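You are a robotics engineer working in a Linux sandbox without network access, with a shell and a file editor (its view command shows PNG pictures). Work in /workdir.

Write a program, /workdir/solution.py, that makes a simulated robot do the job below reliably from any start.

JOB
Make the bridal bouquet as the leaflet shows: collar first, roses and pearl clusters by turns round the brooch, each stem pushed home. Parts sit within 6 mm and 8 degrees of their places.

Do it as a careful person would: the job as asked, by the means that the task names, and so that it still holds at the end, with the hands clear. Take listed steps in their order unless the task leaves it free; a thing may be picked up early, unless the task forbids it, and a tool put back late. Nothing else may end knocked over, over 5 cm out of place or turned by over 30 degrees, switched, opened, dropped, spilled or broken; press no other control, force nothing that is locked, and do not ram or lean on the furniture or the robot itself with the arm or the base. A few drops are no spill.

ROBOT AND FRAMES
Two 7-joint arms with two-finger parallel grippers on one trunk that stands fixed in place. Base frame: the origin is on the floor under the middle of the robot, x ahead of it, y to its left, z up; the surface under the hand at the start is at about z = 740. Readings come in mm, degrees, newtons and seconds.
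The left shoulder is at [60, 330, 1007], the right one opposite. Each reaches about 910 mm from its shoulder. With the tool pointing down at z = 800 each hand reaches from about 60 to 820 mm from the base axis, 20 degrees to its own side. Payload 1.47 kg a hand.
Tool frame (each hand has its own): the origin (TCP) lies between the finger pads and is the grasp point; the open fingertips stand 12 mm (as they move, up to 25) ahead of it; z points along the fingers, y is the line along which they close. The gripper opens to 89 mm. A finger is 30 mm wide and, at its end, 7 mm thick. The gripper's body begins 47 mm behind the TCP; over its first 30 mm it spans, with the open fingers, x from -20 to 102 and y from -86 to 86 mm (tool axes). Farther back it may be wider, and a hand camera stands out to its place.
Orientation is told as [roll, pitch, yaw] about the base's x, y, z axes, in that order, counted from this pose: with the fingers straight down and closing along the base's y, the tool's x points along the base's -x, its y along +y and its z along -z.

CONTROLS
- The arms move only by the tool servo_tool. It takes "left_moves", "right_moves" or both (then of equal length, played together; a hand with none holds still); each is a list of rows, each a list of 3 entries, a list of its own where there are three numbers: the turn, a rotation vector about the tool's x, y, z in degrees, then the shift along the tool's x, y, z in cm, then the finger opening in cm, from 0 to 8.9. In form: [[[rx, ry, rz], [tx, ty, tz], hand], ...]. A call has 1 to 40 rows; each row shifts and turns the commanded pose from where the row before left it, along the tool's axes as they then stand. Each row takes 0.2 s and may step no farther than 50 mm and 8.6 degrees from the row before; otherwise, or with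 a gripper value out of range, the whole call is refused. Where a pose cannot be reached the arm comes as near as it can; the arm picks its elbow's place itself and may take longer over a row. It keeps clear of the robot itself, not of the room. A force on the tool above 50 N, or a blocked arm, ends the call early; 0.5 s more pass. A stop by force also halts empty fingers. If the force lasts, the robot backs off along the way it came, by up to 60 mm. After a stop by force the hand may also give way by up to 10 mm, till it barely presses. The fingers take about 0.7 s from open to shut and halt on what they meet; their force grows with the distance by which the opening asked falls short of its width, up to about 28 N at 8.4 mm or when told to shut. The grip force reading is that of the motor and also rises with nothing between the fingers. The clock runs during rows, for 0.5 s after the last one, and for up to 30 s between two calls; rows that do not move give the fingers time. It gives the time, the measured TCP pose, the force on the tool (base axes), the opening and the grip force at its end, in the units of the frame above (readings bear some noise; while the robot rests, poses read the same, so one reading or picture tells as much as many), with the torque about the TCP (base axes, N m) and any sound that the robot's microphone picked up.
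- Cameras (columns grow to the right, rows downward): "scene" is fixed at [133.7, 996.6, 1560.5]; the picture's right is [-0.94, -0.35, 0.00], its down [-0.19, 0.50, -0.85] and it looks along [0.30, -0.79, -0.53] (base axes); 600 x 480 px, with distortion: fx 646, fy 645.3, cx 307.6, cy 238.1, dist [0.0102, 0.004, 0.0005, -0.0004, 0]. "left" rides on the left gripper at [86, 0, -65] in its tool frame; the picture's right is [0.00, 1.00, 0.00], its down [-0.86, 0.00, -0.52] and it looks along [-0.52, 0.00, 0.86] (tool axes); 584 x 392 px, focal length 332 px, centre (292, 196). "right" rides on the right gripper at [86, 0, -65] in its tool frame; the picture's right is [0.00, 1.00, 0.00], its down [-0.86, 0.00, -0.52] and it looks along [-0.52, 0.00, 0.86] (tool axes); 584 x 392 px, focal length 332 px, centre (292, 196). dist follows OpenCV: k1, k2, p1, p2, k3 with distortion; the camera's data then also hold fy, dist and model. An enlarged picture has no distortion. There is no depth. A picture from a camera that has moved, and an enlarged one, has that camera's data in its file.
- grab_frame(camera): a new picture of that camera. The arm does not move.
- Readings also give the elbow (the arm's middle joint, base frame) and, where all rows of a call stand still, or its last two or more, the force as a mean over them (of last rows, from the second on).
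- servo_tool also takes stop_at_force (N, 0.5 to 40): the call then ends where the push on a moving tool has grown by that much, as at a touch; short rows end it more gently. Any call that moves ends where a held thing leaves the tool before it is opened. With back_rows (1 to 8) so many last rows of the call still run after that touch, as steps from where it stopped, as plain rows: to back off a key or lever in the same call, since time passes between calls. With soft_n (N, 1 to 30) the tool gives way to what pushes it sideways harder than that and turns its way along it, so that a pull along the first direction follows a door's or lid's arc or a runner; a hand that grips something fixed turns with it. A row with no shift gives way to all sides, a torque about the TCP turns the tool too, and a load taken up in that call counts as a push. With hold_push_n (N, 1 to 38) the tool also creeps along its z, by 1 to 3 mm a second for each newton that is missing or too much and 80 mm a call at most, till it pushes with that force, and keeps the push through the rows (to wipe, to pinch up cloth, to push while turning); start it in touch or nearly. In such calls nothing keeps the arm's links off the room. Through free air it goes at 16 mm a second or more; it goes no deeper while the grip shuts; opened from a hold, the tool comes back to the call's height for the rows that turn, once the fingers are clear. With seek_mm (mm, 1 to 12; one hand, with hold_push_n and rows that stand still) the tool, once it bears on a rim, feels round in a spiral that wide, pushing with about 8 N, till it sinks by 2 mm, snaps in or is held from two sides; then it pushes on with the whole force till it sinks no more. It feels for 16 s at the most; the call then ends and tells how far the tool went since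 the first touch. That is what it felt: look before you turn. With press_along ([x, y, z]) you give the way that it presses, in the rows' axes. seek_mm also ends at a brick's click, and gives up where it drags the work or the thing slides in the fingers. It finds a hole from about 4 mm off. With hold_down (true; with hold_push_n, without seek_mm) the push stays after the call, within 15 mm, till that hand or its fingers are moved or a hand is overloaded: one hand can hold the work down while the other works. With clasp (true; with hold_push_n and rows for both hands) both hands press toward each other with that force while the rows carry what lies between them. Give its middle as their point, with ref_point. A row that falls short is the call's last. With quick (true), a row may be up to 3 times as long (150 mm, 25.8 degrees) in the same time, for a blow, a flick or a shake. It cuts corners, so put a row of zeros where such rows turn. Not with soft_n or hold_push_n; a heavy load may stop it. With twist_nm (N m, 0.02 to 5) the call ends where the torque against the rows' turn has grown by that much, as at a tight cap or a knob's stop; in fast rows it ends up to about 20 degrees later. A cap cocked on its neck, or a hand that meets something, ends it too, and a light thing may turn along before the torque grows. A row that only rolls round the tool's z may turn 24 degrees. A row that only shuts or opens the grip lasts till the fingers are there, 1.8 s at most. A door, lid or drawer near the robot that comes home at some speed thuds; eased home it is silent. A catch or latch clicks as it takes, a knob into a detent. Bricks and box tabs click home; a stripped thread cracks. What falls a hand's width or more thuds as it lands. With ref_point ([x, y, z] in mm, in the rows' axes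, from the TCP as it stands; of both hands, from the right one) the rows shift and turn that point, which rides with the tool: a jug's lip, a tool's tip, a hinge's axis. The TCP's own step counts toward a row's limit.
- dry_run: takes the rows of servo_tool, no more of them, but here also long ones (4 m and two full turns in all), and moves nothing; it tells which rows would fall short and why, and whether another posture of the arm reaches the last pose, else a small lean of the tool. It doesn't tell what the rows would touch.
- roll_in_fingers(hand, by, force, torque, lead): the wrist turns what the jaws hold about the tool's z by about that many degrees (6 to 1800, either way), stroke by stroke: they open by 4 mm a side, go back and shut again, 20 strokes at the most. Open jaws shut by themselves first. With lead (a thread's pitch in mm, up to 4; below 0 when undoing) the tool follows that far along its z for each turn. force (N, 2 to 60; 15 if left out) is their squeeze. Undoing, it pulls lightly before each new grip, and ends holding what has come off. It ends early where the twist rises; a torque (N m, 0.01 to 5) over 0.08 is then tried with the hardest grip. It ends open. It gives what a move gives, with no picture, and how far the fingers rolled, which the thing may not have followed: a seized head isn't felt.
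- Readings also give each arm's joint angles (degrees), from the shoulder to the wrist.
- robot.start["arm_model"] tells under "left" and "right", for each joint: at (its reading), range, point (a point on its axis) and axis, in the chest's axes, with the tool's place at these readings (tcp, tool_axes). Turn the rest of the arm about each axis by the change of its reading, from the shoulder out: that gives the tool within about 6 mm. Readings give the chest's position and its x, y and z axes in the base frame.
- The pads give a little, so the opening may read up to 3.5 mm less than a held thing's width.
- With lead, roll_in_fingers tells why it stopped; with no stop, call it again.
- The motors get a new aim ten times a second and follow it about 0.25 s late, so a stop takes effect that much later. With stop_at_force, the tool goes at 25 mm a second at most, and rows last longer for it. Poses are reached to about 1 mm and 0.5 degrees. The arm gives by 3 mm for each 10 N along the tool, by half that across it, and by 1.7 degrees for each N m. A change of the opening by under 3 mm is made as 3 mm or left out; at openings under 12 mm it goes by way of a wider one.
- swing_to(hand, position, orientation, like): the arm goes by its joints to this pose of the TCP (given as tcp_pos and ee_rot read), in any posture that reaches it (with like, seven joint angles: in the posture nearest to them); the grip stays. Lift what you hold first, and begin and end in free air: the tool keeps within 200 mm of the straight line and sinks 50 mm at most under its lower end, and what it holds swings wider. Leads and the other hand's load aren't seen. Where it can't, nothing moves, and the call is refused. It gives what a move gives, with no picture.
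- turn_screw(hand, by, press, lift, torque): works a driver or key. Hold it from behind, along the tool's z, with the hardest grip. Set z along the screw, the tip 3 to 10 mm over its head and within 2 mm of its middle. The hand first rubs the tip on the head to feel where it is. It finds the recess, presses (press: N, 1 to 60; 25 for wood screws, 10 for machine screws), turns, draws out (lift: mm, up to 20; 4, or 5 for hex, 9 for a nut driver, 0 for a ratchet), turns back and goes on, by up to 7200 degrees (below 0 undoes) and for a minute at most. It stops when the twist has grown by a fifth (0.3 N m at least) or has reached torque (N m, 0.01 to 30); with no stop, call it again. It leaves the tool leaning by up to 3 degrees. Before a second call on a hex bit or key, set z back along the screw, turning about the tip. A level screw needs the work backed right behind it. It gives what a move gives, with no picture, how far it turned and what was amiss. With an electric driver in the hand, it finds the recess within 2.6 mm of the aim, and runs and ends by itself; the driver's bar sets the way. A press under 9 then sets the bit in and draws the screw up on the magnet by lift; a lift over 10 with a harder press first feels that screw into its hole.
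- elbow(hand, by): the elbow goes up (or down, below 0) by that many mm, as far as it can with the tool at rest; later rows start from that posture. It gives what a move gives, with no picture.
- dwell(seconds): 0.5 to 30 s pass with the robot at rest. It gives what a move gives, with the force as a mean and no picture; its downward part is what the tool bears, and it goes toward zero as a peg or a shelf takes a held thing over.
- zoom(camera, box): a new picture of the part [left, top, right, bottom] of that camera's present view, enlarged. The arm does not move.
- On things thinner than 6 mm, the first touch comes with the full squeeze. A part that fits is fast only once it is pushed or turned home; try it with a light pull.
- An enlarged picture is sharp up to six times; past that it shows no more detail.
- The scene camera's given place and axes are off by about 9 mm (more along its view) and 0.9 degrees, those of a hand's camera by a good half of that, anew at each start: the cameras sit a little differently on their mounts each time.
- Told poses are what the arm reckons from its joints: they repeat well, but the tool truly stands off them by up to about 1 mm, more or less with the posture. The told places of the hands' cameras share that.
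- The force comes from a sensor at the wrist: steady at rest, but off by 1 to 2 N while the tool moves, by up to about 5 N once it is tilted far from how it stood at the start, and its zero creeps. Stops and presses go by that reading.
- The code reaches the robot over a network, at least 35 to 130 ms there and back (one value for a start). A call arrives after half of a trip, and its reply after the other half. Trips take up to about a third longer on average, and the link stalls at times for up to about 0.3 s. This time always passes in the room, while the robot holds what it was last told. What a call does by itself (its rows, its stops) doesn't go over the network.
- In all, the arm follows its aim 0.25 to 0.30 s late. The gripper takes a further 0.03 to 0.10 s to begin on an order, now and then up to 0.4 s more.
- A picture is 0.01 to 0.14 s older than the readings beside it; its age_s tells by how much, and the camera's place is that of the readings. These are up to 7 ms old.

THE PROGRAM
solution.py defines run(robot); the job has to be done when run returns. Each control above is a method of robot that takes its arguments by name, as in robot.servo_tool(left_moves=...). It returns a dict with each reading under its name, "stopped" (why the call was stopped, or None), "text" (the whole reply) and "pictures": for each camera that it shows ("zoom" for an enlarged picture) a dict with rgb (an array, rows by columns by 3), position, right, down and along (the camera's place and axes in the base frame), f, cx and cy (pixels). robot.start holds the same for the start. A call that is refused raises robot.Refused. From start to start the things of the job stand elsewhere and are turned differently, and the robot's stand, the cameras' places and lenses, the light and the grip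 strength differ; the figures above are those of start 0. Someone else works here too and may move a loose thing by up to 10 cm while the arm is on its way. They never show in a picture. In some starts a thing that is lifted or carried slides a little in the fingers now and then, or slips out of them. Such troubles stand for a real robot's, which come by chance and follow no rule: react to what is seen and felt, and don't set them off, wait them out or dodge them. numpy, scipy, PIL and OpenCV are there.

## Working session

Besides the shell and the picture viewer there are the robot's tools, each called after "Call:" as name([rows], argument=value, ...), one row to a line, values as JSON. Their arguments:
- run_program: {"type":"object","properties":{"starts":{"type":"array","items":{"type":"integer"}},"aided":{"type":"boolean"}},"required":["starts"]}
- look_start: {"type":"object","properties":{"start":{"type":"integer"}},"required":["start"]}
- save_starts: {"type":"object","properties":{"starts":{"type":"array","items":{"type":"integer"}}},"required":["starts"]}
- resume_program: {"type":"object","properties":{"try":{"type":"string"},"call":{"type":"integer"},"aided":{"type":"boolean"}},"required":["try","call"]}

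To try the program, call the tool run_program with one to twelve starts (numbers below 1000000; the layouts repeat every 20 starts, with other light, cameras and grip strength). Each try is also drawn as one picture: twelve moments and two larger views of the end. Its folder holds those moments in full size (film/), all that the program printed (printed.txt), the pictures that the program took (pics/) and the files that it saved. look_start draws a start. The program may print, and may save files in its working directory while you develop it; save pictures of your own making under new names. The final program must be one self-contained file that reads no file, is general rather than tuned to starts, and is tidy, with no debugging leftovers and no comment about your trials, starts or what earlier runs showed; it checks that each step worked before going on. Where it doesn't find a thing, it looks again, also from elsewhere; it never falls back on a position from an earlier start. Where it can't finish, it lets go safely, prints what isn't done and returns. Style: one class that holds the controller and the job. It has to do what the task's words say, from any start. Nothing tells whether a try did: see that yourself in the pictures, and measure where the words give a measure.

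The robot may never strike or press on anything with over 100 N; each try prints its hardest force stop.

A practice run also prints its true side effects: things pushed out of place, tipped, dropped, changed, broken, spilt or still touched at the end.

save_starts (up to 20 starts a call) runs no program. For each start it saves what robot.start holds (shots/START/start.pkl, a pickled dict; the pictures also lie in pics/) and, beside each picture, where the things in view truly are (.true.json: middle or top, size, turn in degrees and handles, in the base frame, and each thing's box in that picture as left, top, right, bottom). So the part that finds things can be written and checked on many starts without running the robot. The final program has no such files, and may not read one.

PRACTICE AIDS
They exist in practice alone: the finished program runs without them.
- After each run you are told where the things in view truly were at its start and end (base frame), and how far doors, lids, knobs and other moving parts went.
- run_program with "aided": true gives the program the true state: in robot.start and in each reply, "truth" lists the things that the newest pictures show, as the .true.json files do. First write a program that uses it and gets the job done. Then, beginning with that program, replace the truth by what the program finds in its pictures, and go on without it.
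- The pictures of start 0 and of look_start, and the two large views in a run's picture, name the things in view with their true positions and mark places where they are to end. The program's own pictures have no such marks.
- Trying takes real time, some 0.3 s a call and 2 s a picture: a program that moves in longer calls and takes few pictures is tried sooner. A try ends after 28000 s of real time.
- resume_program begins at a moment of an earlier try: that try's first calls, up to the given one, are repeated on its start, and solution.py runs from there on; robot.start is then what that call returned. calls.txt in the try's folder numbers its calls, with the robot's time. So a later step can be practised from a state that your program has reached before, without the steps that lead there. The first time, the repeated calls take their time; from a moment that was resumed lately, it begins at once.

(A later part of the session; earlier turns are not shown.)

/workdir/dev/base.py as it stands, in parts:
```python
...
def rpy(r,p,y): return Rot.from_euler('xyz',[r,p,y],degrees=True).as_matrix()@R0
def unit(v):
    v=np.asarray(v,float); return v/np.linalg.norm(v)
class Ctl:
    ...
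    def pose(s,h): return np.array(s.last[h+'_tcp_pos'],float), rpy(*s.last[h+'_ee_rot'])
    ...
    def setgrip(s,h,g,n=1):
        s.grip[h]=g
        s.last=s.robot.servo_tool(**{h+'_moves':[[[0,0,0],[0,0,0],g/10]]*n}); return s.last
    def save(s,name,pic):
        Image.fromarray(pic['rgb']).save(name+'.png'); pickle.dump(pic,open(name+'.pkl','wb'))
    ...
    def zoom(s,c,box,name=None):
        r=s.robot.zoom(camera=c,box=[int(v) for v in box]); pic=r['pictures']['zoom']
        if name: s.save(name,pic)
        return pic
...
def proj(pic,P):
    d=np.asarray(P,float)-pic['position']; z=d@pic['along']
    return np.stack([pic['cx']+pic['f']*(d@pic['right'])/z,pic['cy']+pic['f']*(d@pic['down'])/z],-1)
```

```bash
cd /workdir; ls runs/002_start4 runs/002_start4/*/; cat runs/002_start4/calls.txt | head -30; head -c 1500 runs/002_start4/printed.txt
cat > dev/mont.py <<'EOF'
import sys
from PIL import Image
out=sys.argv[1]; cols=int(sys.argv[2]); ims=[Image.open(f).convert('RGB') for f in sys.argv[3:]]
w=max(i.width for i in ims); h=max(i.height for i in ims)
W=Image.new('RGB',(w*cols,h*((len(ims)+cols-1)//cols)))
for k,i in enumerate(ims): W.paste(i,((k%cols)*w,(k//cols)*h))
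W.save(out)
EOF
cd runs/002_start4; find . -name 'leaf*png'
```

```text
runs/002_start4:
c_obl.pkl
c_obl.png
c_obl_z.pkl
c_obl_z.png
c_top.pkl
c_top.png
c_top_z.pkl
c_top_z.png
calls.txt
film
film.png
h_side.pkl
h_side.png
h_side_z.pkl
h_side_z.png
h_top.pkl
h_top.png
h_top_z.pkl
h_top_z.png
leaf_12.pkl
leaf_12.png
leaf_34.pkl
leaf_34.png
leaf_all.pkl
leaf_all.png
leaf_mid.pkl
leaf_mid.png
leaf_top.pkl
leaf_top.png
pics
printed.txt
s_side.pkl
s_side.png
s_side_z.pkl
s_side_z.png
solution.py

runs/002_start4/film/:
00_0s.png
01_0s.png
02_5s.png
03_5s.png
04_5s.png
05_11s.png
06_11s.png
07_17s.png
08_17s.png
09_17s.png
10_18s.png
11_18s.png

runs/002_start4/pics/:
000_left.json
000_left.png
000_right.json
000_right.png
000_scene.json
000_scene.png
001_zoom.json
001_zoom.png
002_zoom.json
002_zoom.png
003_zoom.json
003_zoom.png
004_zoom.json
004_zoom.png
005_zoom.json
005_zoom.png
007_right.json
007_right.png
008_zoom.json
008_zoom.png
012_right.json
012_right.png
013_zoom.json
013_zoom.png
015_right.json
015_right.png
016_zoom.json
016_zoom.png
021_right.json
021_right.png
022_zoom.json
022_zoom.png
026_left.json
026_left.png
027_zoom.json
027_zoom.png
1 0.1 s zoom
2 0.3 s zoom
3 0.5 s zoom
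4 0.7 s zoom
5 0.9 s zoom
6 2.9 s servo_tool
7 2.9 s grab_frame
8 3.1 s zoom
9 5.3 s servo_tool
10 6.7 s servo_tool
11 6.7 s grab_frame
12 6.9 s zoom
13 8.5 s servo_tool
14 8.5 s grab_frame
15 8.7 s zoom
16 10.8 s servo_tool
17 13.4 s servo_tool
18 14.2 s servo_tool
19 14.3 s grab_frame
20 14.5 s zoom
21 17.4 s servo_tool
22 18.1 s servo_tool
23 18.2 s grab_frame
24 18.4 s zoom
dict_keys(['stopped', 'text', 'time_s', 'left_tcp_pos', 'left_ee_rot', 'left_wrist_force', 'left_ft_torque', 'left_gripper_width', 'left_gripper_force', 'left_joint angles', 'left_elbow', 'right_tcp_pos', 'right_ee_rot', 'right_wrist_force', 'right_ft_torque', 'right_gripper_width', 'right_gripper_force', 'right_joint angles', 'right_elbow', 'chest position', 'chest axes', 'truth', 'pictures', 'arm_model'])
{'position': array([ 113.3,  647.5, 1428.2]), 'right': array([-0.8238, -0.5669,  0.    ]), 'down': array([-0.3338,  0.485 , -0.8083]), 'along': array([ 0.4582, -0.6658, -0.5888]), 'f': 997.4, 'cx': 473.1, 'cy': 228.7, 'age_s': 0.11, 'rgb': (479, 600, 3)}
time_s: 2.9
left_tcp_pos: [370.1, 128.0, 1095.9]
left_ee_rot: [0.0, 0.0, 0.0]
left_wrist_force: [0.4, -0.7, 0.0]
left_ft_torque: [0.11, 0.06, 0.01]
left_gripper_width: 89.0
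left_gripper_force: 0.1
left_joint angles: [60.9, -22.8, -21.9, 116.3, -8.3, 85.0, -138.7]
left_elbow: [43.9, 399.0, 1296.1]
right_tcp_pos: [457.9, -116.6, 915.2]
right_ee_rot: [-0.2, 31.2, -0.2]
right_wrist_force: [0.5, -0.4, 0.7]
right_ft_torque: [0.05, 0.0, -0.02]
right_gripper_width: 89.0
right_gripper_force: 0.1
right_joint angles: [50.3, 26.9, -34.6, 94.4, 22.3, 94.7, -169.8]
right_elbow: [192.0, -217.1, 1249.1]
right joints allow a turn about the tool's z of: [360.0, -10.0]
chest position: [0.2, 0.1, 1007.0]
chest axes: [[1.0, 0.0001, 0.0], [-0.0001, 1.0, 0.0], [0.0, 0.0, 1.0]] dict_keys(['stopped', 'text', 'time_s', 'left_tcp_pos', 'left_ee_rot'./leaf_12.png
./leaf_mid.png
./leaf_all.png
./leaf_34.png
./leaf_top.png
```

```bash
cd /workdir/runs/002_start4; python3 ../../dev/mont.py ../../pics/m.png 2 leaf_12.png leaf_34.png leaf_mid.png leaf_top.png;  python3 ../../dev/mont.py ../../pics/m2.png 3 h_top.png h_top_z.png c_obl_z.png c_top_z.png h_side.png s_side.png
```

```text
(no output)
```

View /workdir/pics/m.png

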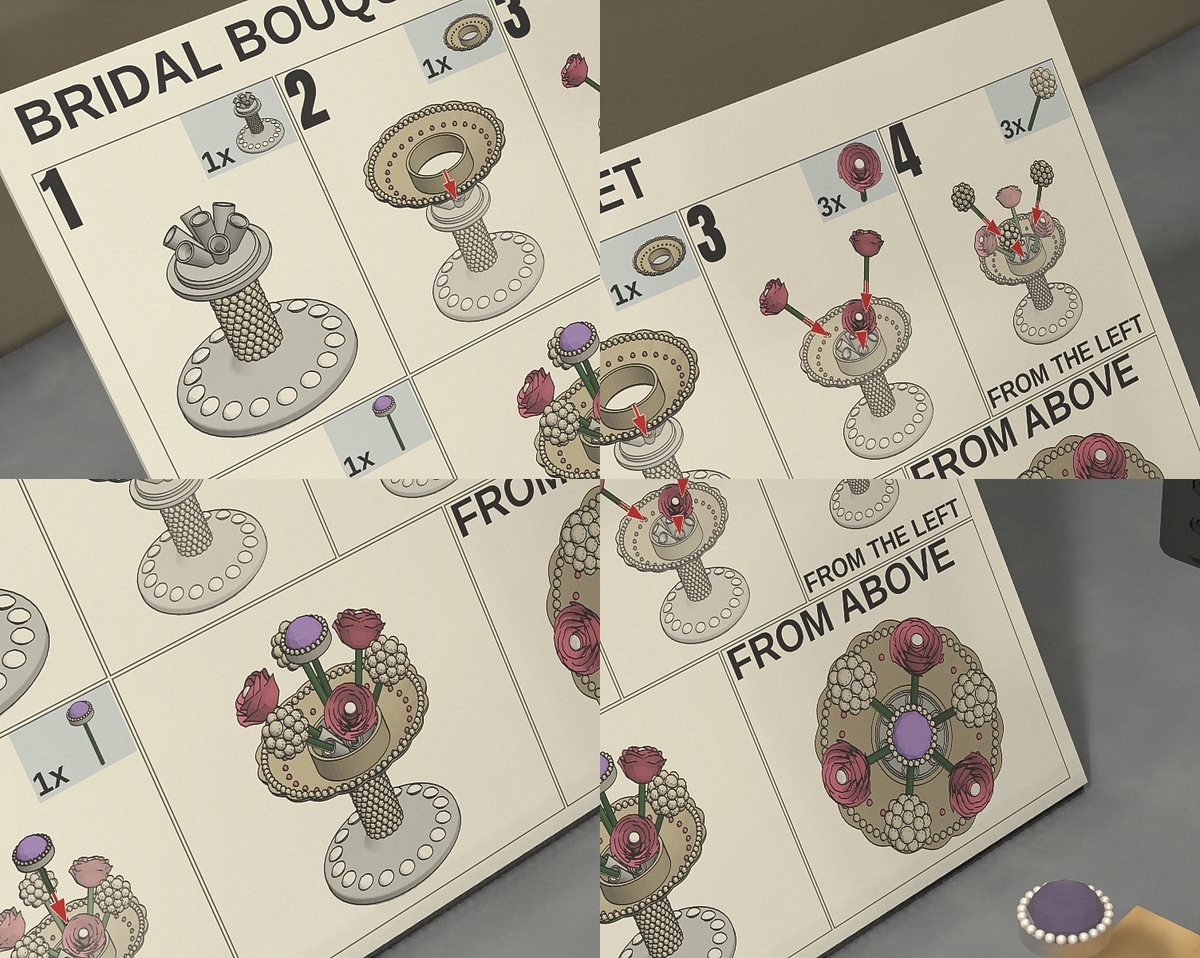

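View /workdir/pics/m2.png

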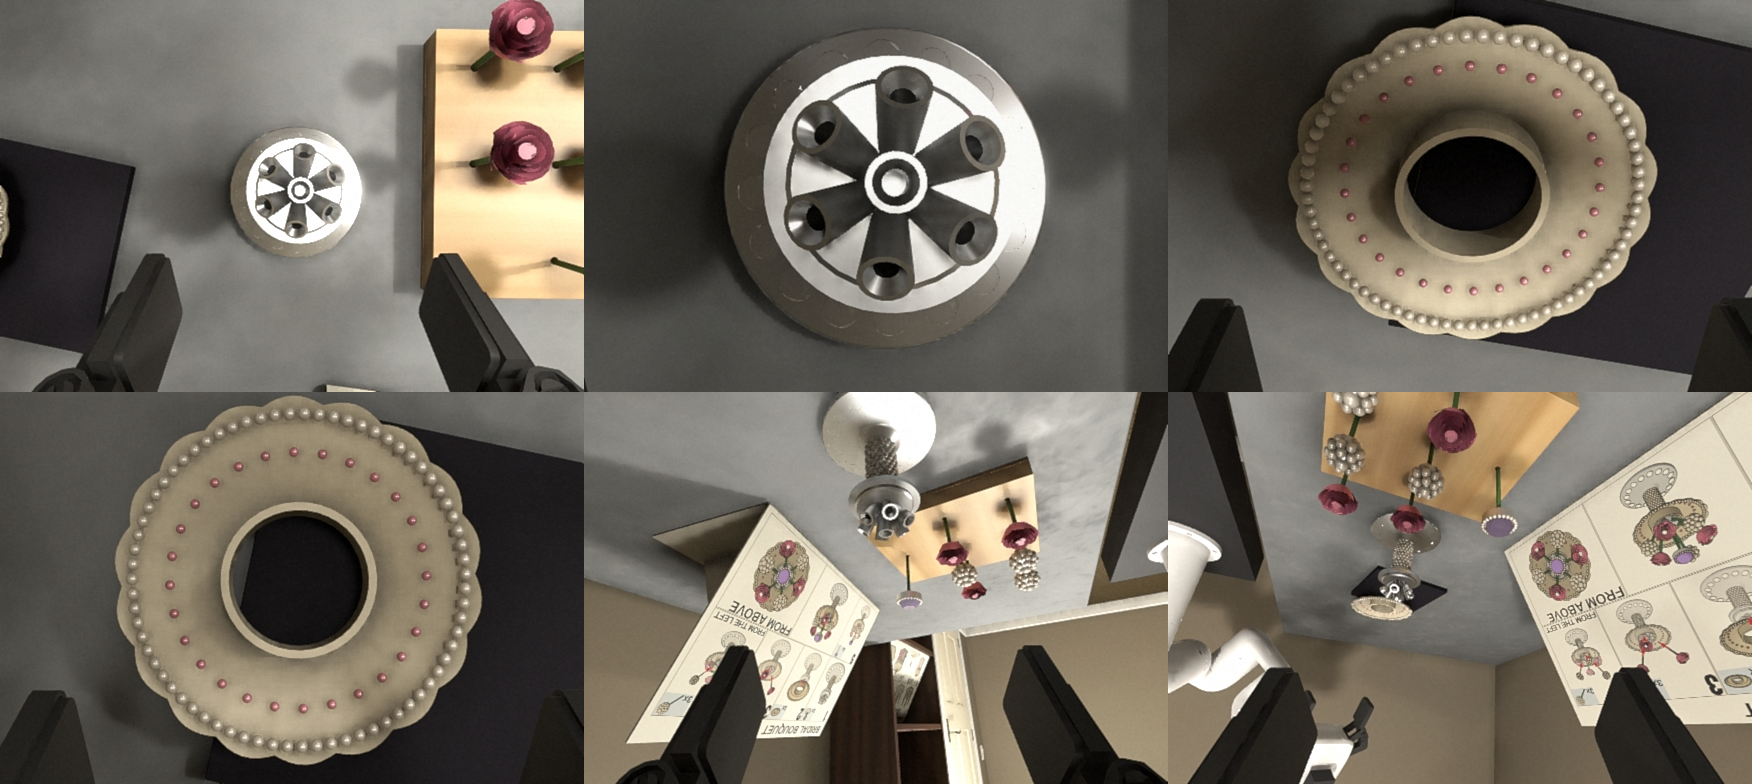

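```bash
cd /workdir; cat >> dev/base.py <<'EOF'
def ypr(yaw,pitch,roll=0): return rpy(roll,pitch,yaw)
def view(target,dist,yaw,pitch):
    R=ypr(yaw,pitch); along=R@unit([-.5175,0,.8557])
    return np.array(target,float)-dist*along-R@[86,0,-65],R
def _goy(s,h,p,yaw,pitch,**kw):
    if not hasattr(s,'yp'): s.yp={'left':(0,0),'right':(0,0)}
    y0,p0=s.yp[h]; q=s.pose(h)[0]; p=np.array(p,float)
    n=int(max(1,np.ceil(max(np.linalg.norm(p-q)/40,np.hypot(yaw-y0,pitch-p0)/7.5))))
    way=[(q+(p-q)*t,ypr(y0+(yaw-y0)*t,p0+(pitch-p0)*t)) for t in np.arange(1,n+1)/n]
    rows=s.rows(h,way,45,8.4)
    for i in range(0,len(rows),40):
        s.last=s.robot.servo_tool(**{h+'_moves':rows[i:i+40]},**kw)
        if s.last['stopped']: print('STOP',s.last['stopped']); break
        if 'out of reach' in s.last['text']: print([l for l in s.last['text'].split('\n') if 'reach' in l])
    s.yp[h]=(yaw,pitch)
    P,R=s.pose(h)
    print(h,'err',np.round(P-p,1),np.round(Rot.from_matrix(R@ypr(yaw,pitch).T).as_rotvec(degrees=True),1),s.last[h+'_joint angles'])
Ctl.goy=_goy
def _shot(s,h,target,size,name):
    cam=s.last_cam(h); u=proj(cam,target); z=(np.array(target)-cam['position'])@cam['along']; r=cam['f']*size/2/z
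    pic=s.zoom(h,[max(0,u[0]-r*1.49),max(0,u[1]-r),min(584,u[0]+r*1.49),min(392,u[1]+r)])
    pic=dict(pic); pic['tcp'],pic['R']=s.pose(h); s.save(name,pic); return pic
def _lc(s,h):
    p,R=s.pose(h)
    return dict(position=p+R@[86,0,-65],right=R[:,1],down=R@[-.8557,0,-.5175],along=R@[-.5175,0,.8557],f=331.9,cx=292,cy=196)
Ctl.shot=_shot; Ctl.last_cam=_lc
EOF
cat > dev/e2.py <<'EOF'
def run(robot):
    c=Ctl(robot)
    c.goy('left',[350,400,1100],0,0)
    C=[438,-403,760]
    k=0
    for yaw,pitch,d in [(-20,31,230),(-60,10,260),(-110,50,230),(-180,60,220),(-180,20,300),(-240,50,230),(-270,10,230)]:
        p,R=view(C,d,yaw,pitch); c.goy('right',p,yaw,pitch); c.shot('right',C,150,f'cal{k}'); k+=1
    p,R=view(C,230,-180,100); c.goy('right',p+[0,0,120],-180,70); c.goy('right',[330,-403,830],-180,90); c.shot('right',C,100,f'cside')
    c.goy('right',[330,-330,1000],-180,40)
    H=[418,-116,845]; k=0
    for yaw,pitch,d in [(-180,31,180),(-180,66,180),(-120,66,180),(-120,90,200),(-90,100,220)]:
        p,R=view(H,d,yaw,pitch); c.goy('right',p,yaw,pitch); c.shot('right',H,70,f'h{k}'); k+=1
    c.shot('right',[418,-116,800],150,f'hall')
    c.goy('right',[330,-200,1000],-120,40)
    for yaw,pitch,d in [(-60,66,180),(-20,31,180)]:
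        p,R=view(H,d,yaw,pitch); c.goy('right',p,yaw,pitch); c.shot('right',H,70,f'h{k}'); k+=1
    c.goy('right',[420,-50,980],-90,0)
    c.goy('left',[400,300,1050],90,40)
    G=[420,-50,1000]
    p,R=view(G,300,90,115); c.goy('left',p,90,115)
    for g in (89,60,36,0):
        c.setgrip('right',g); c.shot('left',G,170,f'g{g}')
    c.goy('right',[420,-50,980],-180,0); c.shot('left',[440,-50,1080],330,f'gside'); c.setgrip('right',89)
    c.goy('right',[420,-200,1050],-180,0)
    p,R=view([396,152,800],260,90,105); c.goy('left',p,90,105)
    c.shot('left',[396,152,800],90,'rose'); c.shot('left',[321,153,800],90,'clus'); c.shot('left',[474,85,810],110,'broo')
    print(robot.dry_run(left_moves=[[[0,0,0],[0,0,5],8]])) 
    print(robot.dry_run(right_moves=[[[0,0,0],[50,0,0],8]])) 
EOF
cat dev/base.py dev/e2.py > solution.py
```

```text
(no output)
```

Call:
run_program(starts=[4])

```text
start 4: the program ran to its end; ended at 66 s after 56 calls; force stops 0; side effects: none; picture: runs/003_start4/film.png
truly, at the start (base frame, mm): bouquet holder middle [418.0, -116.0, 799.0], turned -66.0 degrees; pearl collar middle [438.0, -403.0, 761.0], turned -178.0 degrees; satin rose middle [396.0, 152.0, 788.0], turned -91.0 degrees; pearl cluster middle [320.0, 87.0, 791.0], turned -91.0 degrees; satin rose middle [395.0, 22.0, 788.0], turned -91.0 degrees; pearl cluster middle [395.0, 87.0, 791.0], turned -91.0 degrees; satin rose middle [320.0, 21.0, 788.0], turned -91.0 degrees; pearl cluster middle [321.0, 153.0, 791.0], turned -91.0 degrees; diamond brooch middle [474.0, 85.0, 797.0], turned -91.0 degrees; stem stand middle [397.0, 87.0, 753.0], turned -91.0 degrees; collar stand middle [458.0, -347.0, 745.0], turned -102.0 degrees; bouquet leaflet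 middle [704.0, 105.0, 873.0], turned -98.0 degrees
truly, at the end (base frame, mm): bouquet holder middle [418.0, -116.0, 799.0], turned -66.0 degrees; pearl collar middle [438.0, -403.0, 761.0], turned -178.0 degrees; satin rose middle [396.0, 152.0, 788.0], turned -91.0 degrees; pearl cluster middle [320.0, 87.0, 791.0], turned -91.0 degrees; satin rose middle [395.0, 22.0, 788.0], turned -91.0 degrees; pearl cluster middle [395.0, 87.0, 791.0], turned -91.0 degrees; satin rose middle [320.0, 21.0, 788.0], turned -91.0 degrees; pearl cluster middle [321.0, 153.0, 791.0], turned -91.0 degrees; diamond brooch middle [474.0, 85.0, 797.0], turned -91.0 degrees; stem stand middle [397.0, 87.0, 753.0], turned -91.0 degrees; collar stand middle [458.0, -347.0, 745.0], turned -102.0 degrees; bouquet leaflet middle [704.0, 105.0, 873.0], turned -98.0 degrees
proached as far as the arm can: row 1 (row 1: joint 5, 7 at its end (1 is at the shoulder); short by 6.0 mm and 8.0 degrees)']
right err [-75.2 113.8  33.7] [-27.7  15.6 -54.9] [39.4, -32.8, -4.5, 178.5, -175.7, 35.3, 175.5]
['right hand out of reach, approached as far as the arm can: row 1 (row 1: joint 4, 5, 7 at its end (1 is at the shoulder); short by 2.0 mm and 8.0 degrees)']
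right err [  12.3   72.3 -115.4] [ 22.5 -20.2 -26. ] [39.6, -32.6, -4.3, 178.8, -175.3, 36.4, 175.5]
right err [-0.7 -0.6 -0.4] [-0.   0.2 -0. ] [147.9, -67.6, -130.7, 77.3, -166.7, -80.8, 61.1]
['right hand out of reach, approached as far as the arm can: row 6 (row 6: joint 1, 5 at its end (1 is at the shoulder); short by 4.0 mm and 3.0 degrees)']
right err [ -0.3 -16.7 -11.3] [  4.8   9.3 -12.1] [175.3, -57.0, -146.2, 62.2, -175.2, -92.4, 53.2]
['right hand out of reach, approached as far as the arm can: row 1 (row 1: joint 1, 5 at its end (1 is at the shoulder); short by 5.0 mm and 6.0 degrees)']
right err [ 34.3 -96.3 -65.6] [37.2 20.2 55.9] [175.2, -56.1, -146.0, 63.2, -175.6, -91.7, 53.0]
left err [-0.1  0.5 -0.2] [ 0.3 -0.1  0.2] [32.7, -32.2, -42.7, 132.5, 18.9, 76.6, -99.6]
left err [ 0.2 -0.2  1. ] [-0.2  0.  -0.2] [101.8, -56.6, -114.0, 140.5, 61.5, 73.8, -150.8]
['right hand out of reach, approached as far as the arm can: row 6 (row 6: joint 1, 5 at its end (1 is at the shoulder); short by 2.0 mm and 8.0 degrees)']
right err [ 31.4 -93.8 -62.7] [ 24.2  -7.6 112.8] [176.4, -34.5, -153.4, 85.7, -174.3, -70.4, 83.2]
['right hand out of reach, approached as far as the arm can: row 7 (row 7: joint 1, 5 at its end (1 is at the shoulder); short by 2.0 mm and 8.0 degrees)']
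right err [  27.4   48.9 -117.8] [14.4 -4.8 64.4] [176.5, -23.1, -154.8, 96.0, -174.6, -61.6, 132.5]
STOP stopped in row 7 (left hand): the arm was blocked (hand on something outside); the commanded pose is now the measured one
left err [  2.9 -48.4  62.8] [-2.9 -0.3 -0.8] [99.9, -60.3, -133.5, 129.3, 39.7, 83.4, -149.6]
{'stopped': None, 'text': 'every row is in reach', 'every row is in reach': '', 'pictures': {}}
{'stopped': None, 'text': 'right hand would fall short: row 1 (row 1: joint 1, 5 at its end (1 is at the shoulder); short by 492.0 mm and 1.0 degrees; no clear posture reaches the last pose from here)', 'right hand would fall short': 'row 1 (row 1: joint 1, 5 at its end (1 is at the shoulder); short by 492.0 mm and 1.0 degrees; no clear posture reaches the last pose from here)', 'pictures': {}}
```

```bash
cd /workdir/runs/003_start4; cut -c1-170 printed.txt | head -24; python3 ../../dev/mont.py ../../pics/m2.png 4 cal0.png cal2.png cal3.png cal5.png cside.png h0.png h1.png h2.png h3.png g36.png rose.png clus.png; python3 -c "
from PIL import Image
i=Image.open('../../pics/m2.png'); i.resize((i.width*2//3,i.height*2//3)).save('../../pics/m2.png')"
```

```text
left err [-0.1 -0.5  0.1] [0. 0. 0.] [47.4, -48.6, -36.0, 124.1, -26.4, 97.6, -162.0]
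right err [ 0.6 -0.1 -0.2] [ 0.2 -0.2 -0.2] [-11.5, 21.2, -2.6, 101.6, 4.2, 87.9, -175.4]
right err [-1.  -0.1 -0. ] [-0.1  0.3  0.2] [-10.0, -10.6, -2.5, 134.7, 7.5, 63.0, -136.3]
right err [ 0.8 -0.4  0.6] [-0.4 -0.1 -0. ] [-27.0, 9.1, -20.2, 131.2, 47.5, 76.0, -145.2]
["right hand out of reach, approached as far as the arm can: row 8 (row 8: the arm would meet the robot's body; short by 8.0 mm and 5.0 degrees)"]
right err [ 17.4 -19.7   6.4] [-0.3  2.7 19.1] [-25.1, -25.6, -16.3, 174.5, 95.2, 40.8, -144.5]
["right hand out of reach, approached as far as the arm can: row 1 (row 1: the arm would meet the robot's body; short by 8.0 mm and 6.0 degrees)"]
right err [ -74.6  -20.1 -111.6] [  6.4 -36.9  18.4] [-25.1, -25.5, -16.4, 174.4, 95.1, 40.9, -144.5]
["right hand out of reach, approached as far as the arm can: row 8 (row 8: the arm would meet the robot's body; short by 10.0 mm and 7.0 degrees)"]
right err [-27.7 -69.3 -13.8] [14.2 19.  45.8] [-33.3, -35.8, 37.1, 174.6, 58.4, 15.4, -37.6]
right err [ 0.4  0.2 -0.6] [0.1 0.3 0.1] [-4.4, -10.8, -3.3, 141.8, -13.9, 48.8, 91.3]
['right hand out of reach, approached as far as the arm can: row 10 (row 10: joint 4 at its end (1 is at the shoulder); short by 11.0 mm and 7.0 degrees)']
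right err [55.9 -3.7  1.9] [  7.5  23.1 -35.7] [9.9, -54.4, -26.1, 181.1, -89.9, 35.9, 94.7]
["right hand out of reach, approached as far as the arm can: row 3 (row 3: the arm would meet the robot's body; short by 4.0 mm and 8.0 degrees)"]
right err [25.4 -3.1 55.1] [  9.6  33.5 -23.9] [-10.8, -47.6, -15.8, 179.9, -138.6, 12.9, 133.6]
["right hand out of reach, approached as far as the arm can: row 1 (row 1: the arm would meet the robot's body; short by 4.0 mm and 7.0 degrees)"]
right err [  25.4  -76.  -115. ] [ -1.4 -15.6 -25.6] [-10.8, -47.6, -15.7, 179.9, -138.4, 12.9, 133.5]
right err [-0.1 -0.3  0.6] [ 0.   0.3 -0.1] [-53.5, -54.2, 67.2, 135.9, -121.8, -48.5, 163.6]
right err [ 0.5 -0.8 -0.3] [ 0.2 -0.1 -0.1] [-18.7, -85.5, 77.3, 162.6, -99.5, -23.5, 175.9]
["right hand out of reach, approached as far as the arm can: row 1 (row 1: the arm would meet the robot's body; short by 7.0 mm and 6.0 degrees)"]
right err [-37.5  65.    0.2] [ -0.   -0.1 -58. ] [-15.7, -78.6, 75.0, 167.2, -90.2, -16.8, 161.6]
['right hand out of reach, approached as far as the arm can: row 5 (row 5: joint 5, 7 at its end (1 is at the shoulder); short by 4.0 mm and 8.0 degrees)']
right err [-21.7  78.5  22.3] [-14.6  14.8 -26.4] [39.3, -32.8, -4.4, 178.5, -174.9, 35.3, 175.2]
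['right hand out of reach, approached as far as the arm can: row 1 (row 1: joint 5, 7 at its end (1 is at the shoulder); short by 6.0 mm and 8.0 degrees)']
```

View /workdir/pics/m2.png

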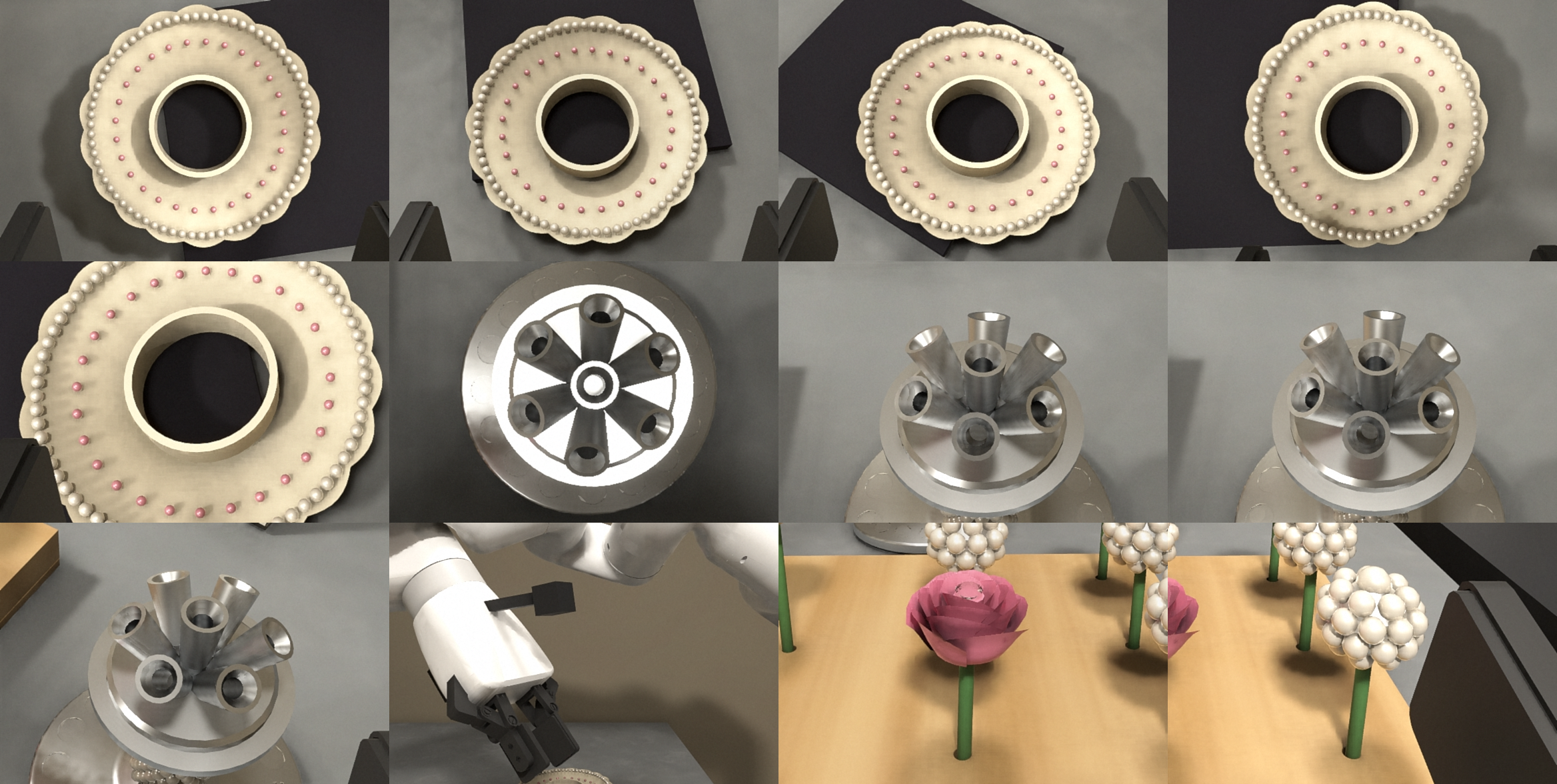

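```bash
cd /workdir; cat > dev/cal1.py <<'EOF'
import sys; sys.path.insert(0,'dev')
from base import *
from scipy.optimize import least_squares
D='runs/003_start4/'
def beads(pic):
    im=pic['rgb'].astype(np.float32); im=cv2.GaussianBlur(im,(0,0),1)
    r=(im[...,0]-im[...,1])/(im[...,0]+im[...,1]+30)
    m=(r>0.08).astype(np.uint8)
    n,l,st,ce=cv2.connectedComponentsWithStats(m)
    out=[]
    for i in range(1,n):
        if 15<st[i,4]<400:
            ys,xs=np.nonzero(l==i); h=cv2.convexHull(np.c_[xs,ys].astype(np.int32)); M=cv2.moments(h)
            if M['m00']>0: out.append([M['m10']/M['m00'],M['m01']/M['m00']])
    return np.array(out)
def fix(pic,x):
    R=pic['R']; Q=R@Rot.from_rotvec(x[3:6],degrees=True).as_matrix()@R.T
    q=dict(pic); q['position']=pic['position']+R@x[:3]
    for k in('right','down','along'): q[k]=Q@pic[k]
    return q
def ray(pic,u):
    u=np.asarray(u,float); d=pic['along']+(u[...,:1]-pic['cx'])/pic['f']*pic['right']+(u[...,1:]-pic['cy'])/pic['f']*pic['down']
    return d/np.linalg.norm(d,axis=-1,keepdims=True)
def hit(pic,u,z):
    d=ray(pic,u); return pic['position']+d*((z-pic['position'][2])/d[...,2:])
if __name__=='__main__':
    pics=[pickle.load(open(D+n+'.pkl','rb')) for n in ['cal0','cal1','cal2','cal3','cal4','cal5','cal6','cside']]
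    U=[beads(p) for p in pics]; print([len(u) for u in U])
    for p in pics: print(np.round(p['R'].T@(p['position']-p['tcp']),2),np.round(p['R'].T@p['along'],4),p['f'],p['cx'],p['cy'])
    P0=hit(pics[0],U[0],760); c0=P0.mean(0)
    idx=[]
    for p,u in zip(pics,U):
        P=hit(p,u,760); 
        if len(P)>=20: P=P-P.mean(0)+c0
        d=np.linalg.norm(P[:,None]-P0[None],axis=2); idx.append(d.argmin(1))
    use=[i for i in range(len(pics)) if len(U[i])>=20]
    def f(x):
        P=x[6:].reshape(-1,3)
        return np.concatenate([((proj(fix(pics[i],x),P[idx[i]])-U[i])*230/pics[i]['f']).ravel() for i in use])
    r=least_squares(f,np.r_[np.zeros(6),P0.ravel()],loss='soft_l1',f_scale=.3)
    print(np.round(r.x[:6],2),np.std(r.fun))
    P=r.x[6:].reshape(-1,3); c=P.mean(0); print(c)
    a=np.degrees(np.arctan2(*(P-c)[:,1::-1].T)); o=np.argsort(a)
    print(np.round(a[o],1),np.round(np.linalg.norm((P-c)[o,:2],axis=1),2),np.round(P[o,2],1))
    for i in use: print(np.round(((proj(fix(pics[i],r.x),P[idx[i]])-U[i])*230/pics[i]['f']).mean(0),2))
    np.save('dev/x4.npy',r.x[:6])
EOF
python3 dev/cal1.py
```

```text
[32, 30, 30, 29, 29, 31, 29, 30]
[ 86.5   -0.5  -64.31] [-5.166e-01 -1.000e-04  8.563e-01] 599.6 294.7 198.7
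[ 86.37  -0.36 -65.09] [-0.5182  0.      0.8553] 677.6 288.9 196.0
[ 86.01  -0.37 -65.26] [-5.165e-01  3.000e-04  8.564e-01] 602.0 295.6 197.8
[ 8.661e+01  8.000e-02 -6.519e+01] [-5.174e-01 -2.000e-04  8.558e-01] 565.7 276.7 168.7
[ 8.656e+01  3.000e-02 -6.527e+01] [-5.174e-01  4.000e-04  8.557e-01] 568.1 277.4 167.8
[ 86.41   0.17 -64.71] [-5.175e-01  5.000e-04  8.557e-01] 499.6 334.1 281.8
[ 86.66   0.5  -64.97] [-0.5177 -0.0012  0.8556] 598.2 293.8 196.9
[ 86.83   0.33 -64.83] [-0.5174  0.      0.8557] 959.6 425.0 99.1
[  1.99  -2.84 -11.27  -0.07   0.2   -0.2 ] 1.593834430460654
[ 436.22067583 -401.09020832  764.91995003]
[-175.7 -162.6 -149.7 -136.9 -124.3 -111.7  -99.3  -86.9  -74.5  -62.4
  -49.9  -37.6  -25.2  -12.8   -0.3   12.3   25.1   37.9   50.8   63.9
   73.7   77.1   90.4   94.3  103.8  117.2  130.7  144.2  149.7  157.7
  171.1  179.2] [49.02 49.47 50.   50.54 50.94 51.39 51.78 52.05 52.25 52.15 52.14 52.22
 52.06 51.73 51.33 50.89 50.43 49.9  49.4  49.01 20.87 48.65 48.31 23.12
 48.08 47.92 47.86 47.99 18.62 48.2  48.57 22.59] [763.6 763.8 763.9 764.  764.  763.7 764.  764.  764.  764.4 764.3 764.
 763.9 764.  764.  764.  764.1 764.  764.  763.9 779.5 763.8 763.8 748.2
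 763.7 763.6 763.5 763.5 789.8 763.5 763.8 771.1]
[-0.21  0.38]
[-0.56 -0.35]
[ 0.87 -0.03]
[0.04 0.02]
[-0.13 -0.03]
[0.08 0.09]
[-0.05 -0.5 ]
[0.64 0.16]
```

```bash
cd /workdir; cat > dev/cal2.py <<'EOF'
import sys; sys.path.insert(0,'dev')
from cal1 import *
pics=[pickle.load(open(D+n+'.pkl','rb')) for n in ['cal0','cal1','cal2','cal3','cal4','cal5','cal6','cside']]
U=[]
for p in pics:
    u=beads(p); P=hit(p,u,757); r=np.linalg.norm(P[:,:2]-[438,-403],axis=1); U.append(u[(r>40)&(r<60)])
print([len(u) for u in U])
def ring(x):
    a=np.radians(x[3]+np.arange(28)*360/28); return x[:3]+x[4]*np.c_[np.cos(a),np.sin(a),0*a]@Rot.from_rotvec([x[5],x[6],0],degrees=True).as_matrix().T
def res(x,idx,i): return ((proj(fix(pics[i],x[:6]),ring(x[6:])[idx[i]])-U[i])*230/pics[i]['f'])
x=np.r_[np.zeros(6),438,-403,757,0,50,0,0]
for it in range(3):
    idx=[]
    for p,u in zip(pics,U):
        P=hit(fix(p,x),u,x[8]); P=P-(P.mean(0)-x[6:9])*(len(u)==28); idx.append(np.linalg.norm(P[:,None]-ring(x[6:])[None],axis=2).argmin(1))
    r=least_squares(lambda x:np.r_[np.concatenate([res(x,idx,i).ravel() for i in range(8)]),x[:3]/5*.5,x[3:6]/.5*.5],x,loss='soft_l1',f_scale=.5); x=r.x
    print(np.round(x,2),np.std(r.fun))
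for i in range(8): print(np.round(res(x,idx,i).mean(0),2),np.round(res(x,idx,i).std(0),2))
np.save('dev/x4.npy',x[:6])
EOF
python3 dev/cal2.py; cat runs/003_start4/pics/00*zoom.json | head -c 600
```

```text
[28, 28, 28, 28, 28, 28, 28, 28]
[ 1.9800e+00 -3.0400e+00 -1.1350e+01 -1.2000e-01  2.1000e-01 -2.0000e-01
  4.3747e+02 -4.0299e+02  7.6384e+02  1.8700e+00  5.0150e+01  1.2000e-01
 -1.7000e-01] 0.2095016448587573
[ 1.9800e+00 -3.0400e+00 -1.1350e+01 -1.2000e-01  2.1000e-01 -2.0000e-01
  4.3747e+02 -4.0299e+02  7.6384e+02  1.8700e+00  5.0150e+01  1.2000e-01
 -1.7000e-01] 0.20950164221590925
[ 1.9800e+00 -3.0400e+00 -1.1350e+01 -1.2000e-01  2.1000e-01 -2.0000e-01
  4.3747e+02 -4.0299e+02  7.6384e+02  1.8700e+00  5.0150e+01  1.2000e-01
 -1.7000e-01] 0.20950164221590925
[-0.28  0.29] [0.18 0.14]
[-0.2  -0.24] [0.11 0.07]
[ 0.29 -0.28] [0.08 0.12]
[0.05 0.03] [0.13 0.07]
[-0.13 -0.01] [0.14 0.08]
[ 0.07 -0.02] [0.06 0.06]
[0.13 0.1 ] [0.1  0.12]
[0.02 0.11] [0.05 0.06]
{"position": [436.8, -403.3, 989.4], "right": [0.3456, 0.9383, 0.0044], "down": [0.9383, -0.3456, 0.0035], "along": [0.0048, 0.0029, -1.0], "f": 599.6, "cx": 294.7, "cy": 198.7, "age_s": 0.105}{"position": [389.8, -321.6, 1002.6], "right": [0.8649, 0.502, -0.005], "down": [0.4695, -0.8054, 0.3618], "along": [0.1776, -0.3153, -0.9323], "f": 677.6, "cx": 288.9, "cy": 196.0, "age_s": 0.118}{"position": [412.7, -472.5, 978.4], "right": [0.9394, -0.3427, 0.0046], "down": [-0.3234, -0.8909, -0.3191], "along": [0.1135, 0.2983, -0.9478], "f": 602.0, "cx": 295.6, "cy": 197.8, "age_s": 0.109}
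```

```bash
cd /workdir; cat > dev/hm.py <<'EOF'
import sys; sys.path.insert(0,'dev')
from cal1 import *
from scipy.optimize import minimize
from scipy.ndimage import map_coordinates
x4=np.load('dev/x4.npy')
names=['h0','h1','h2','h3','h4','h5','h6']
pics=[fix(pickle.load(open(D+n+'.pkl','rb')),x4) for n in names]
def circ(c,n,r,k=40):
    n=unit(n); a=unit(np.cross(n,[0.3,1,0.1])); b=np.cross(n,a); t=np.linspace(0,2*np.pi,k,endpoint=False)[:,None]
    return c+r*(a*np.cos(t)+b*np.sin(t))
def tri(obs):
    A=np.zeros((3,3)); b=np.zeros(3)
    for p,u in obs:
        d=ray(p,u); M=np.eye(3)-np.outer(d,d); A+=M; b+=M@p['position']
    return np.linalg.solve(A,b)
if __name__=='__main__':
    s=1.5
    print('centre',tri([(pics[0],[(594-389)*s,(384-261)*s]),(pics[1],[(985-779)*s,(357-261)*s]),(pics[3],[(204)*s,(613-523)*s])]))
    print('near',tri([(pics[0],[(587-389)*s,(459-261)*s]),(pics[1],[(978-779)*s,(438-261)*s])]))
    print('far',tri([(pics[0],[(600-389)*s,(311-261)*s]),(pics[1],[(989-779)*s,(316-261)*s])]))
EOF
python3 dev/hm.py; cd runs/003_start4;  python3 ../../dev/mont.py ../../pics/m2.png 3 h0.png h1.png h3.png h4.png h5.png hall.png
```

```text
centre [ 417.38788692 -116.71500542  858.15622699]
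near [ 396.71715482 -114.94227562  849.58645047]
far [ 437.6608162  -118.41642975  851.30282955]
```

View /workdir/pics/m2.png

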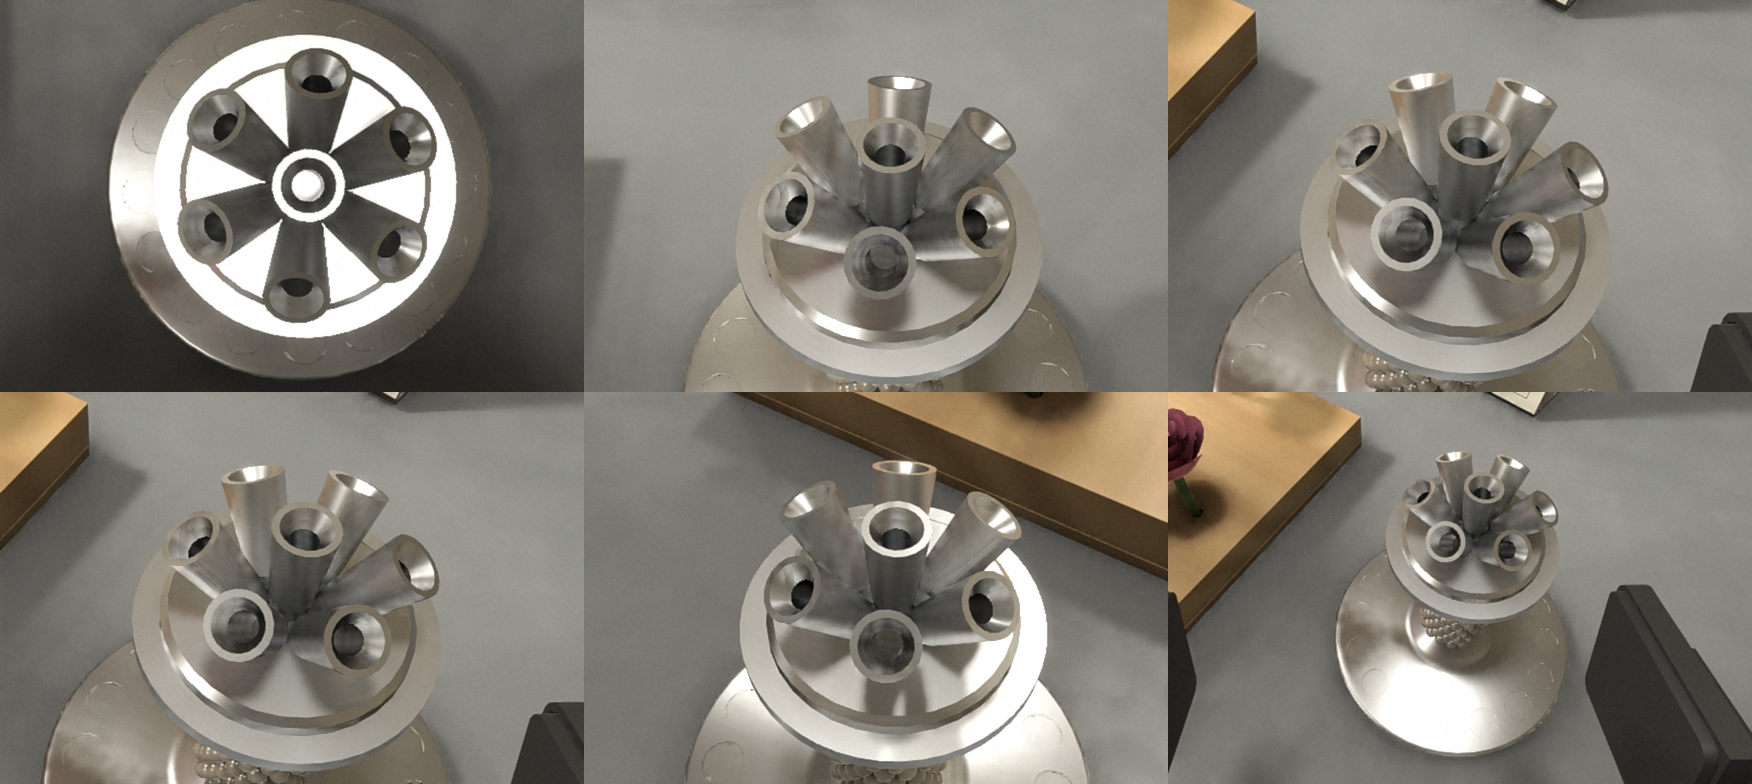

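```bash
cd /workdir; cat > dev/hm2.py <<'EOF'
import sys; sys.path.insert(0,'dev')
from hm import *
def model(g,dx=np.zeros(3)):
    cx,cy,yaw,zc,rm,zm,th,ro,rf,rb,fd,z1,r1,z2,r2,rm2,zm2,th2=g
    c=np.array([cx,cy,0])+dx; out=[]
    S=[(c+[0,0,zc],np.array([0,0,1.]))]
    for k in range(6):
        a=np.radians(yaw+60*k); e=np.array([np.cos(a),np.sin(a),0]); r,z,t=(rm,zm,th) if k%2 else (rm2,zm2,th2)
        S.append((c+r*e+[0,0,z],e*np.sin(np.radians(t))+[0,0,np.cos(np.radians(t))]))
    for m,n in S: out+=[circ(m,n,ro),circ(m,n,rf),circ(m-fd*n,n,rb)]
    out+=[circ(c+[0,0,z1],[0,0,1],r1,40),circ(c+[0,0,z2],[0,0,1],r2,40)]
    return np.array(out)
G=[]
for p in pics:
    im=np.log(p['rgb'].astype(np.float32).mean(2)+20); G.append(im)
def score(g,i,sig,dx=np.zeros(3),cache={}):
    if (i,sig) not in cache:
        b=cv2.GaussianBlur(G[i],(0,0),sig); cache[i,sig]=(cv2.Sobel(b,-1,1,0),cv2.Sobel(b,-1,0,1))
    gx,gy=cache[i,sig]; u=proj(pics[i],model(g,dx)); t=np.roll(u,1,1)-np.roll(u,-1,1); t/=np.linalg.norm(t,axis=2,keepdims=True)
    co=[u[...,1]-.5,u[...,0]-.5]
    v=np.abs(map_coordinates(gx,co,order=1)*t[...,1]-map_coordinates(gy,co,order=1)*t[...,0])
    return np.sqrt(v+.02).mean()
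g=np.array([417.4,-116.7,-66,858,20.6,850.5,38,6.5,5,3,4,829,32,834,25,20.6,850.5,38])
dxs=np.zeros((len(pics),3))
for sig in (2,1.5,1,1):
    r=minimize(lambda g:-sum(score(g,i,sig,dxs[i]) for i in range(len(pics))),g,method='Powell',options=dict(xtol=1e-2,ftol=1e-5,direc=np.eye(len(g))*.3)); g=r.x
    for i,p in enumerate(pics):
        B=np.array([p['right'],p['down']]); r=minimize(lambda d:-score(g,i,sig,d@B),[0,0],method='Nelder-Mead',options=dict(initial_simplex=[[0,0],[.4,0],[0,.4]])); dxs[i]=r.x@B
    print(np.round(g,2).tolist())
print(np.round(dxs,2))
for i in (0,1,3,5):
    im=pics[i]['rgb'].copy()
    for q in proj(pics[i],model(g,dxs[i])).reshape(-1,2): cv2.circle(im,(int(q[0]),int(q[1])),0,(255,0,0),-1)
    Image.fromarray(im).save(f'pics/o{i}.png')
EOF
python3 dev/hm2.py; python3 dev/mont.py pics/m.png 2 pics/o0.png pics/o1.png pics/o3.png pics/o5.png
```

```text
[417.38, -116.8, -65.55, 858.11, 20.66, 851.7, 36.45, 6.21, 4.91, 2.6, 3.01, 827.93, 31.23, 834.88, 25.13, 20.65, 851.87, 37.13]
[417.39, -116.81, -65.64, 858.37, 20.74, 851.7, 36.3, 6.34, 4.92, 2.7, 3.3, 828.38, 31.24, 835.2, 25.2, 20.75, 851.68, 36.28]
[417.39, -116.8, -65.65, 858.41, 20.75, 851.68, 36.39, 6.34, 4.93, 2.72, 3.36, 828.42, 31.25, 834.82, 25.04, 20.74, 851.67, 36.25]
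[417.39, -116.8, -65.66, 858.41, 20.75, 851.67, 36.4, 6.34, 4.93, 2.72, 3.37, 828.42, 31.25, 834.88, 25.07, 20.74, 851.68, 36.21]
[[-0.06  0.01  0.  ]
 [-0.54  0.28 -0.38]
 [-0.32 -0.75 -0.24]
 [-0.01 -0.04 -0.02]
 [ 0.16 -0.04  0.09]
 [ 1.16  1.35  0.42]
 [ 0.88  1.57  0.03]]
```

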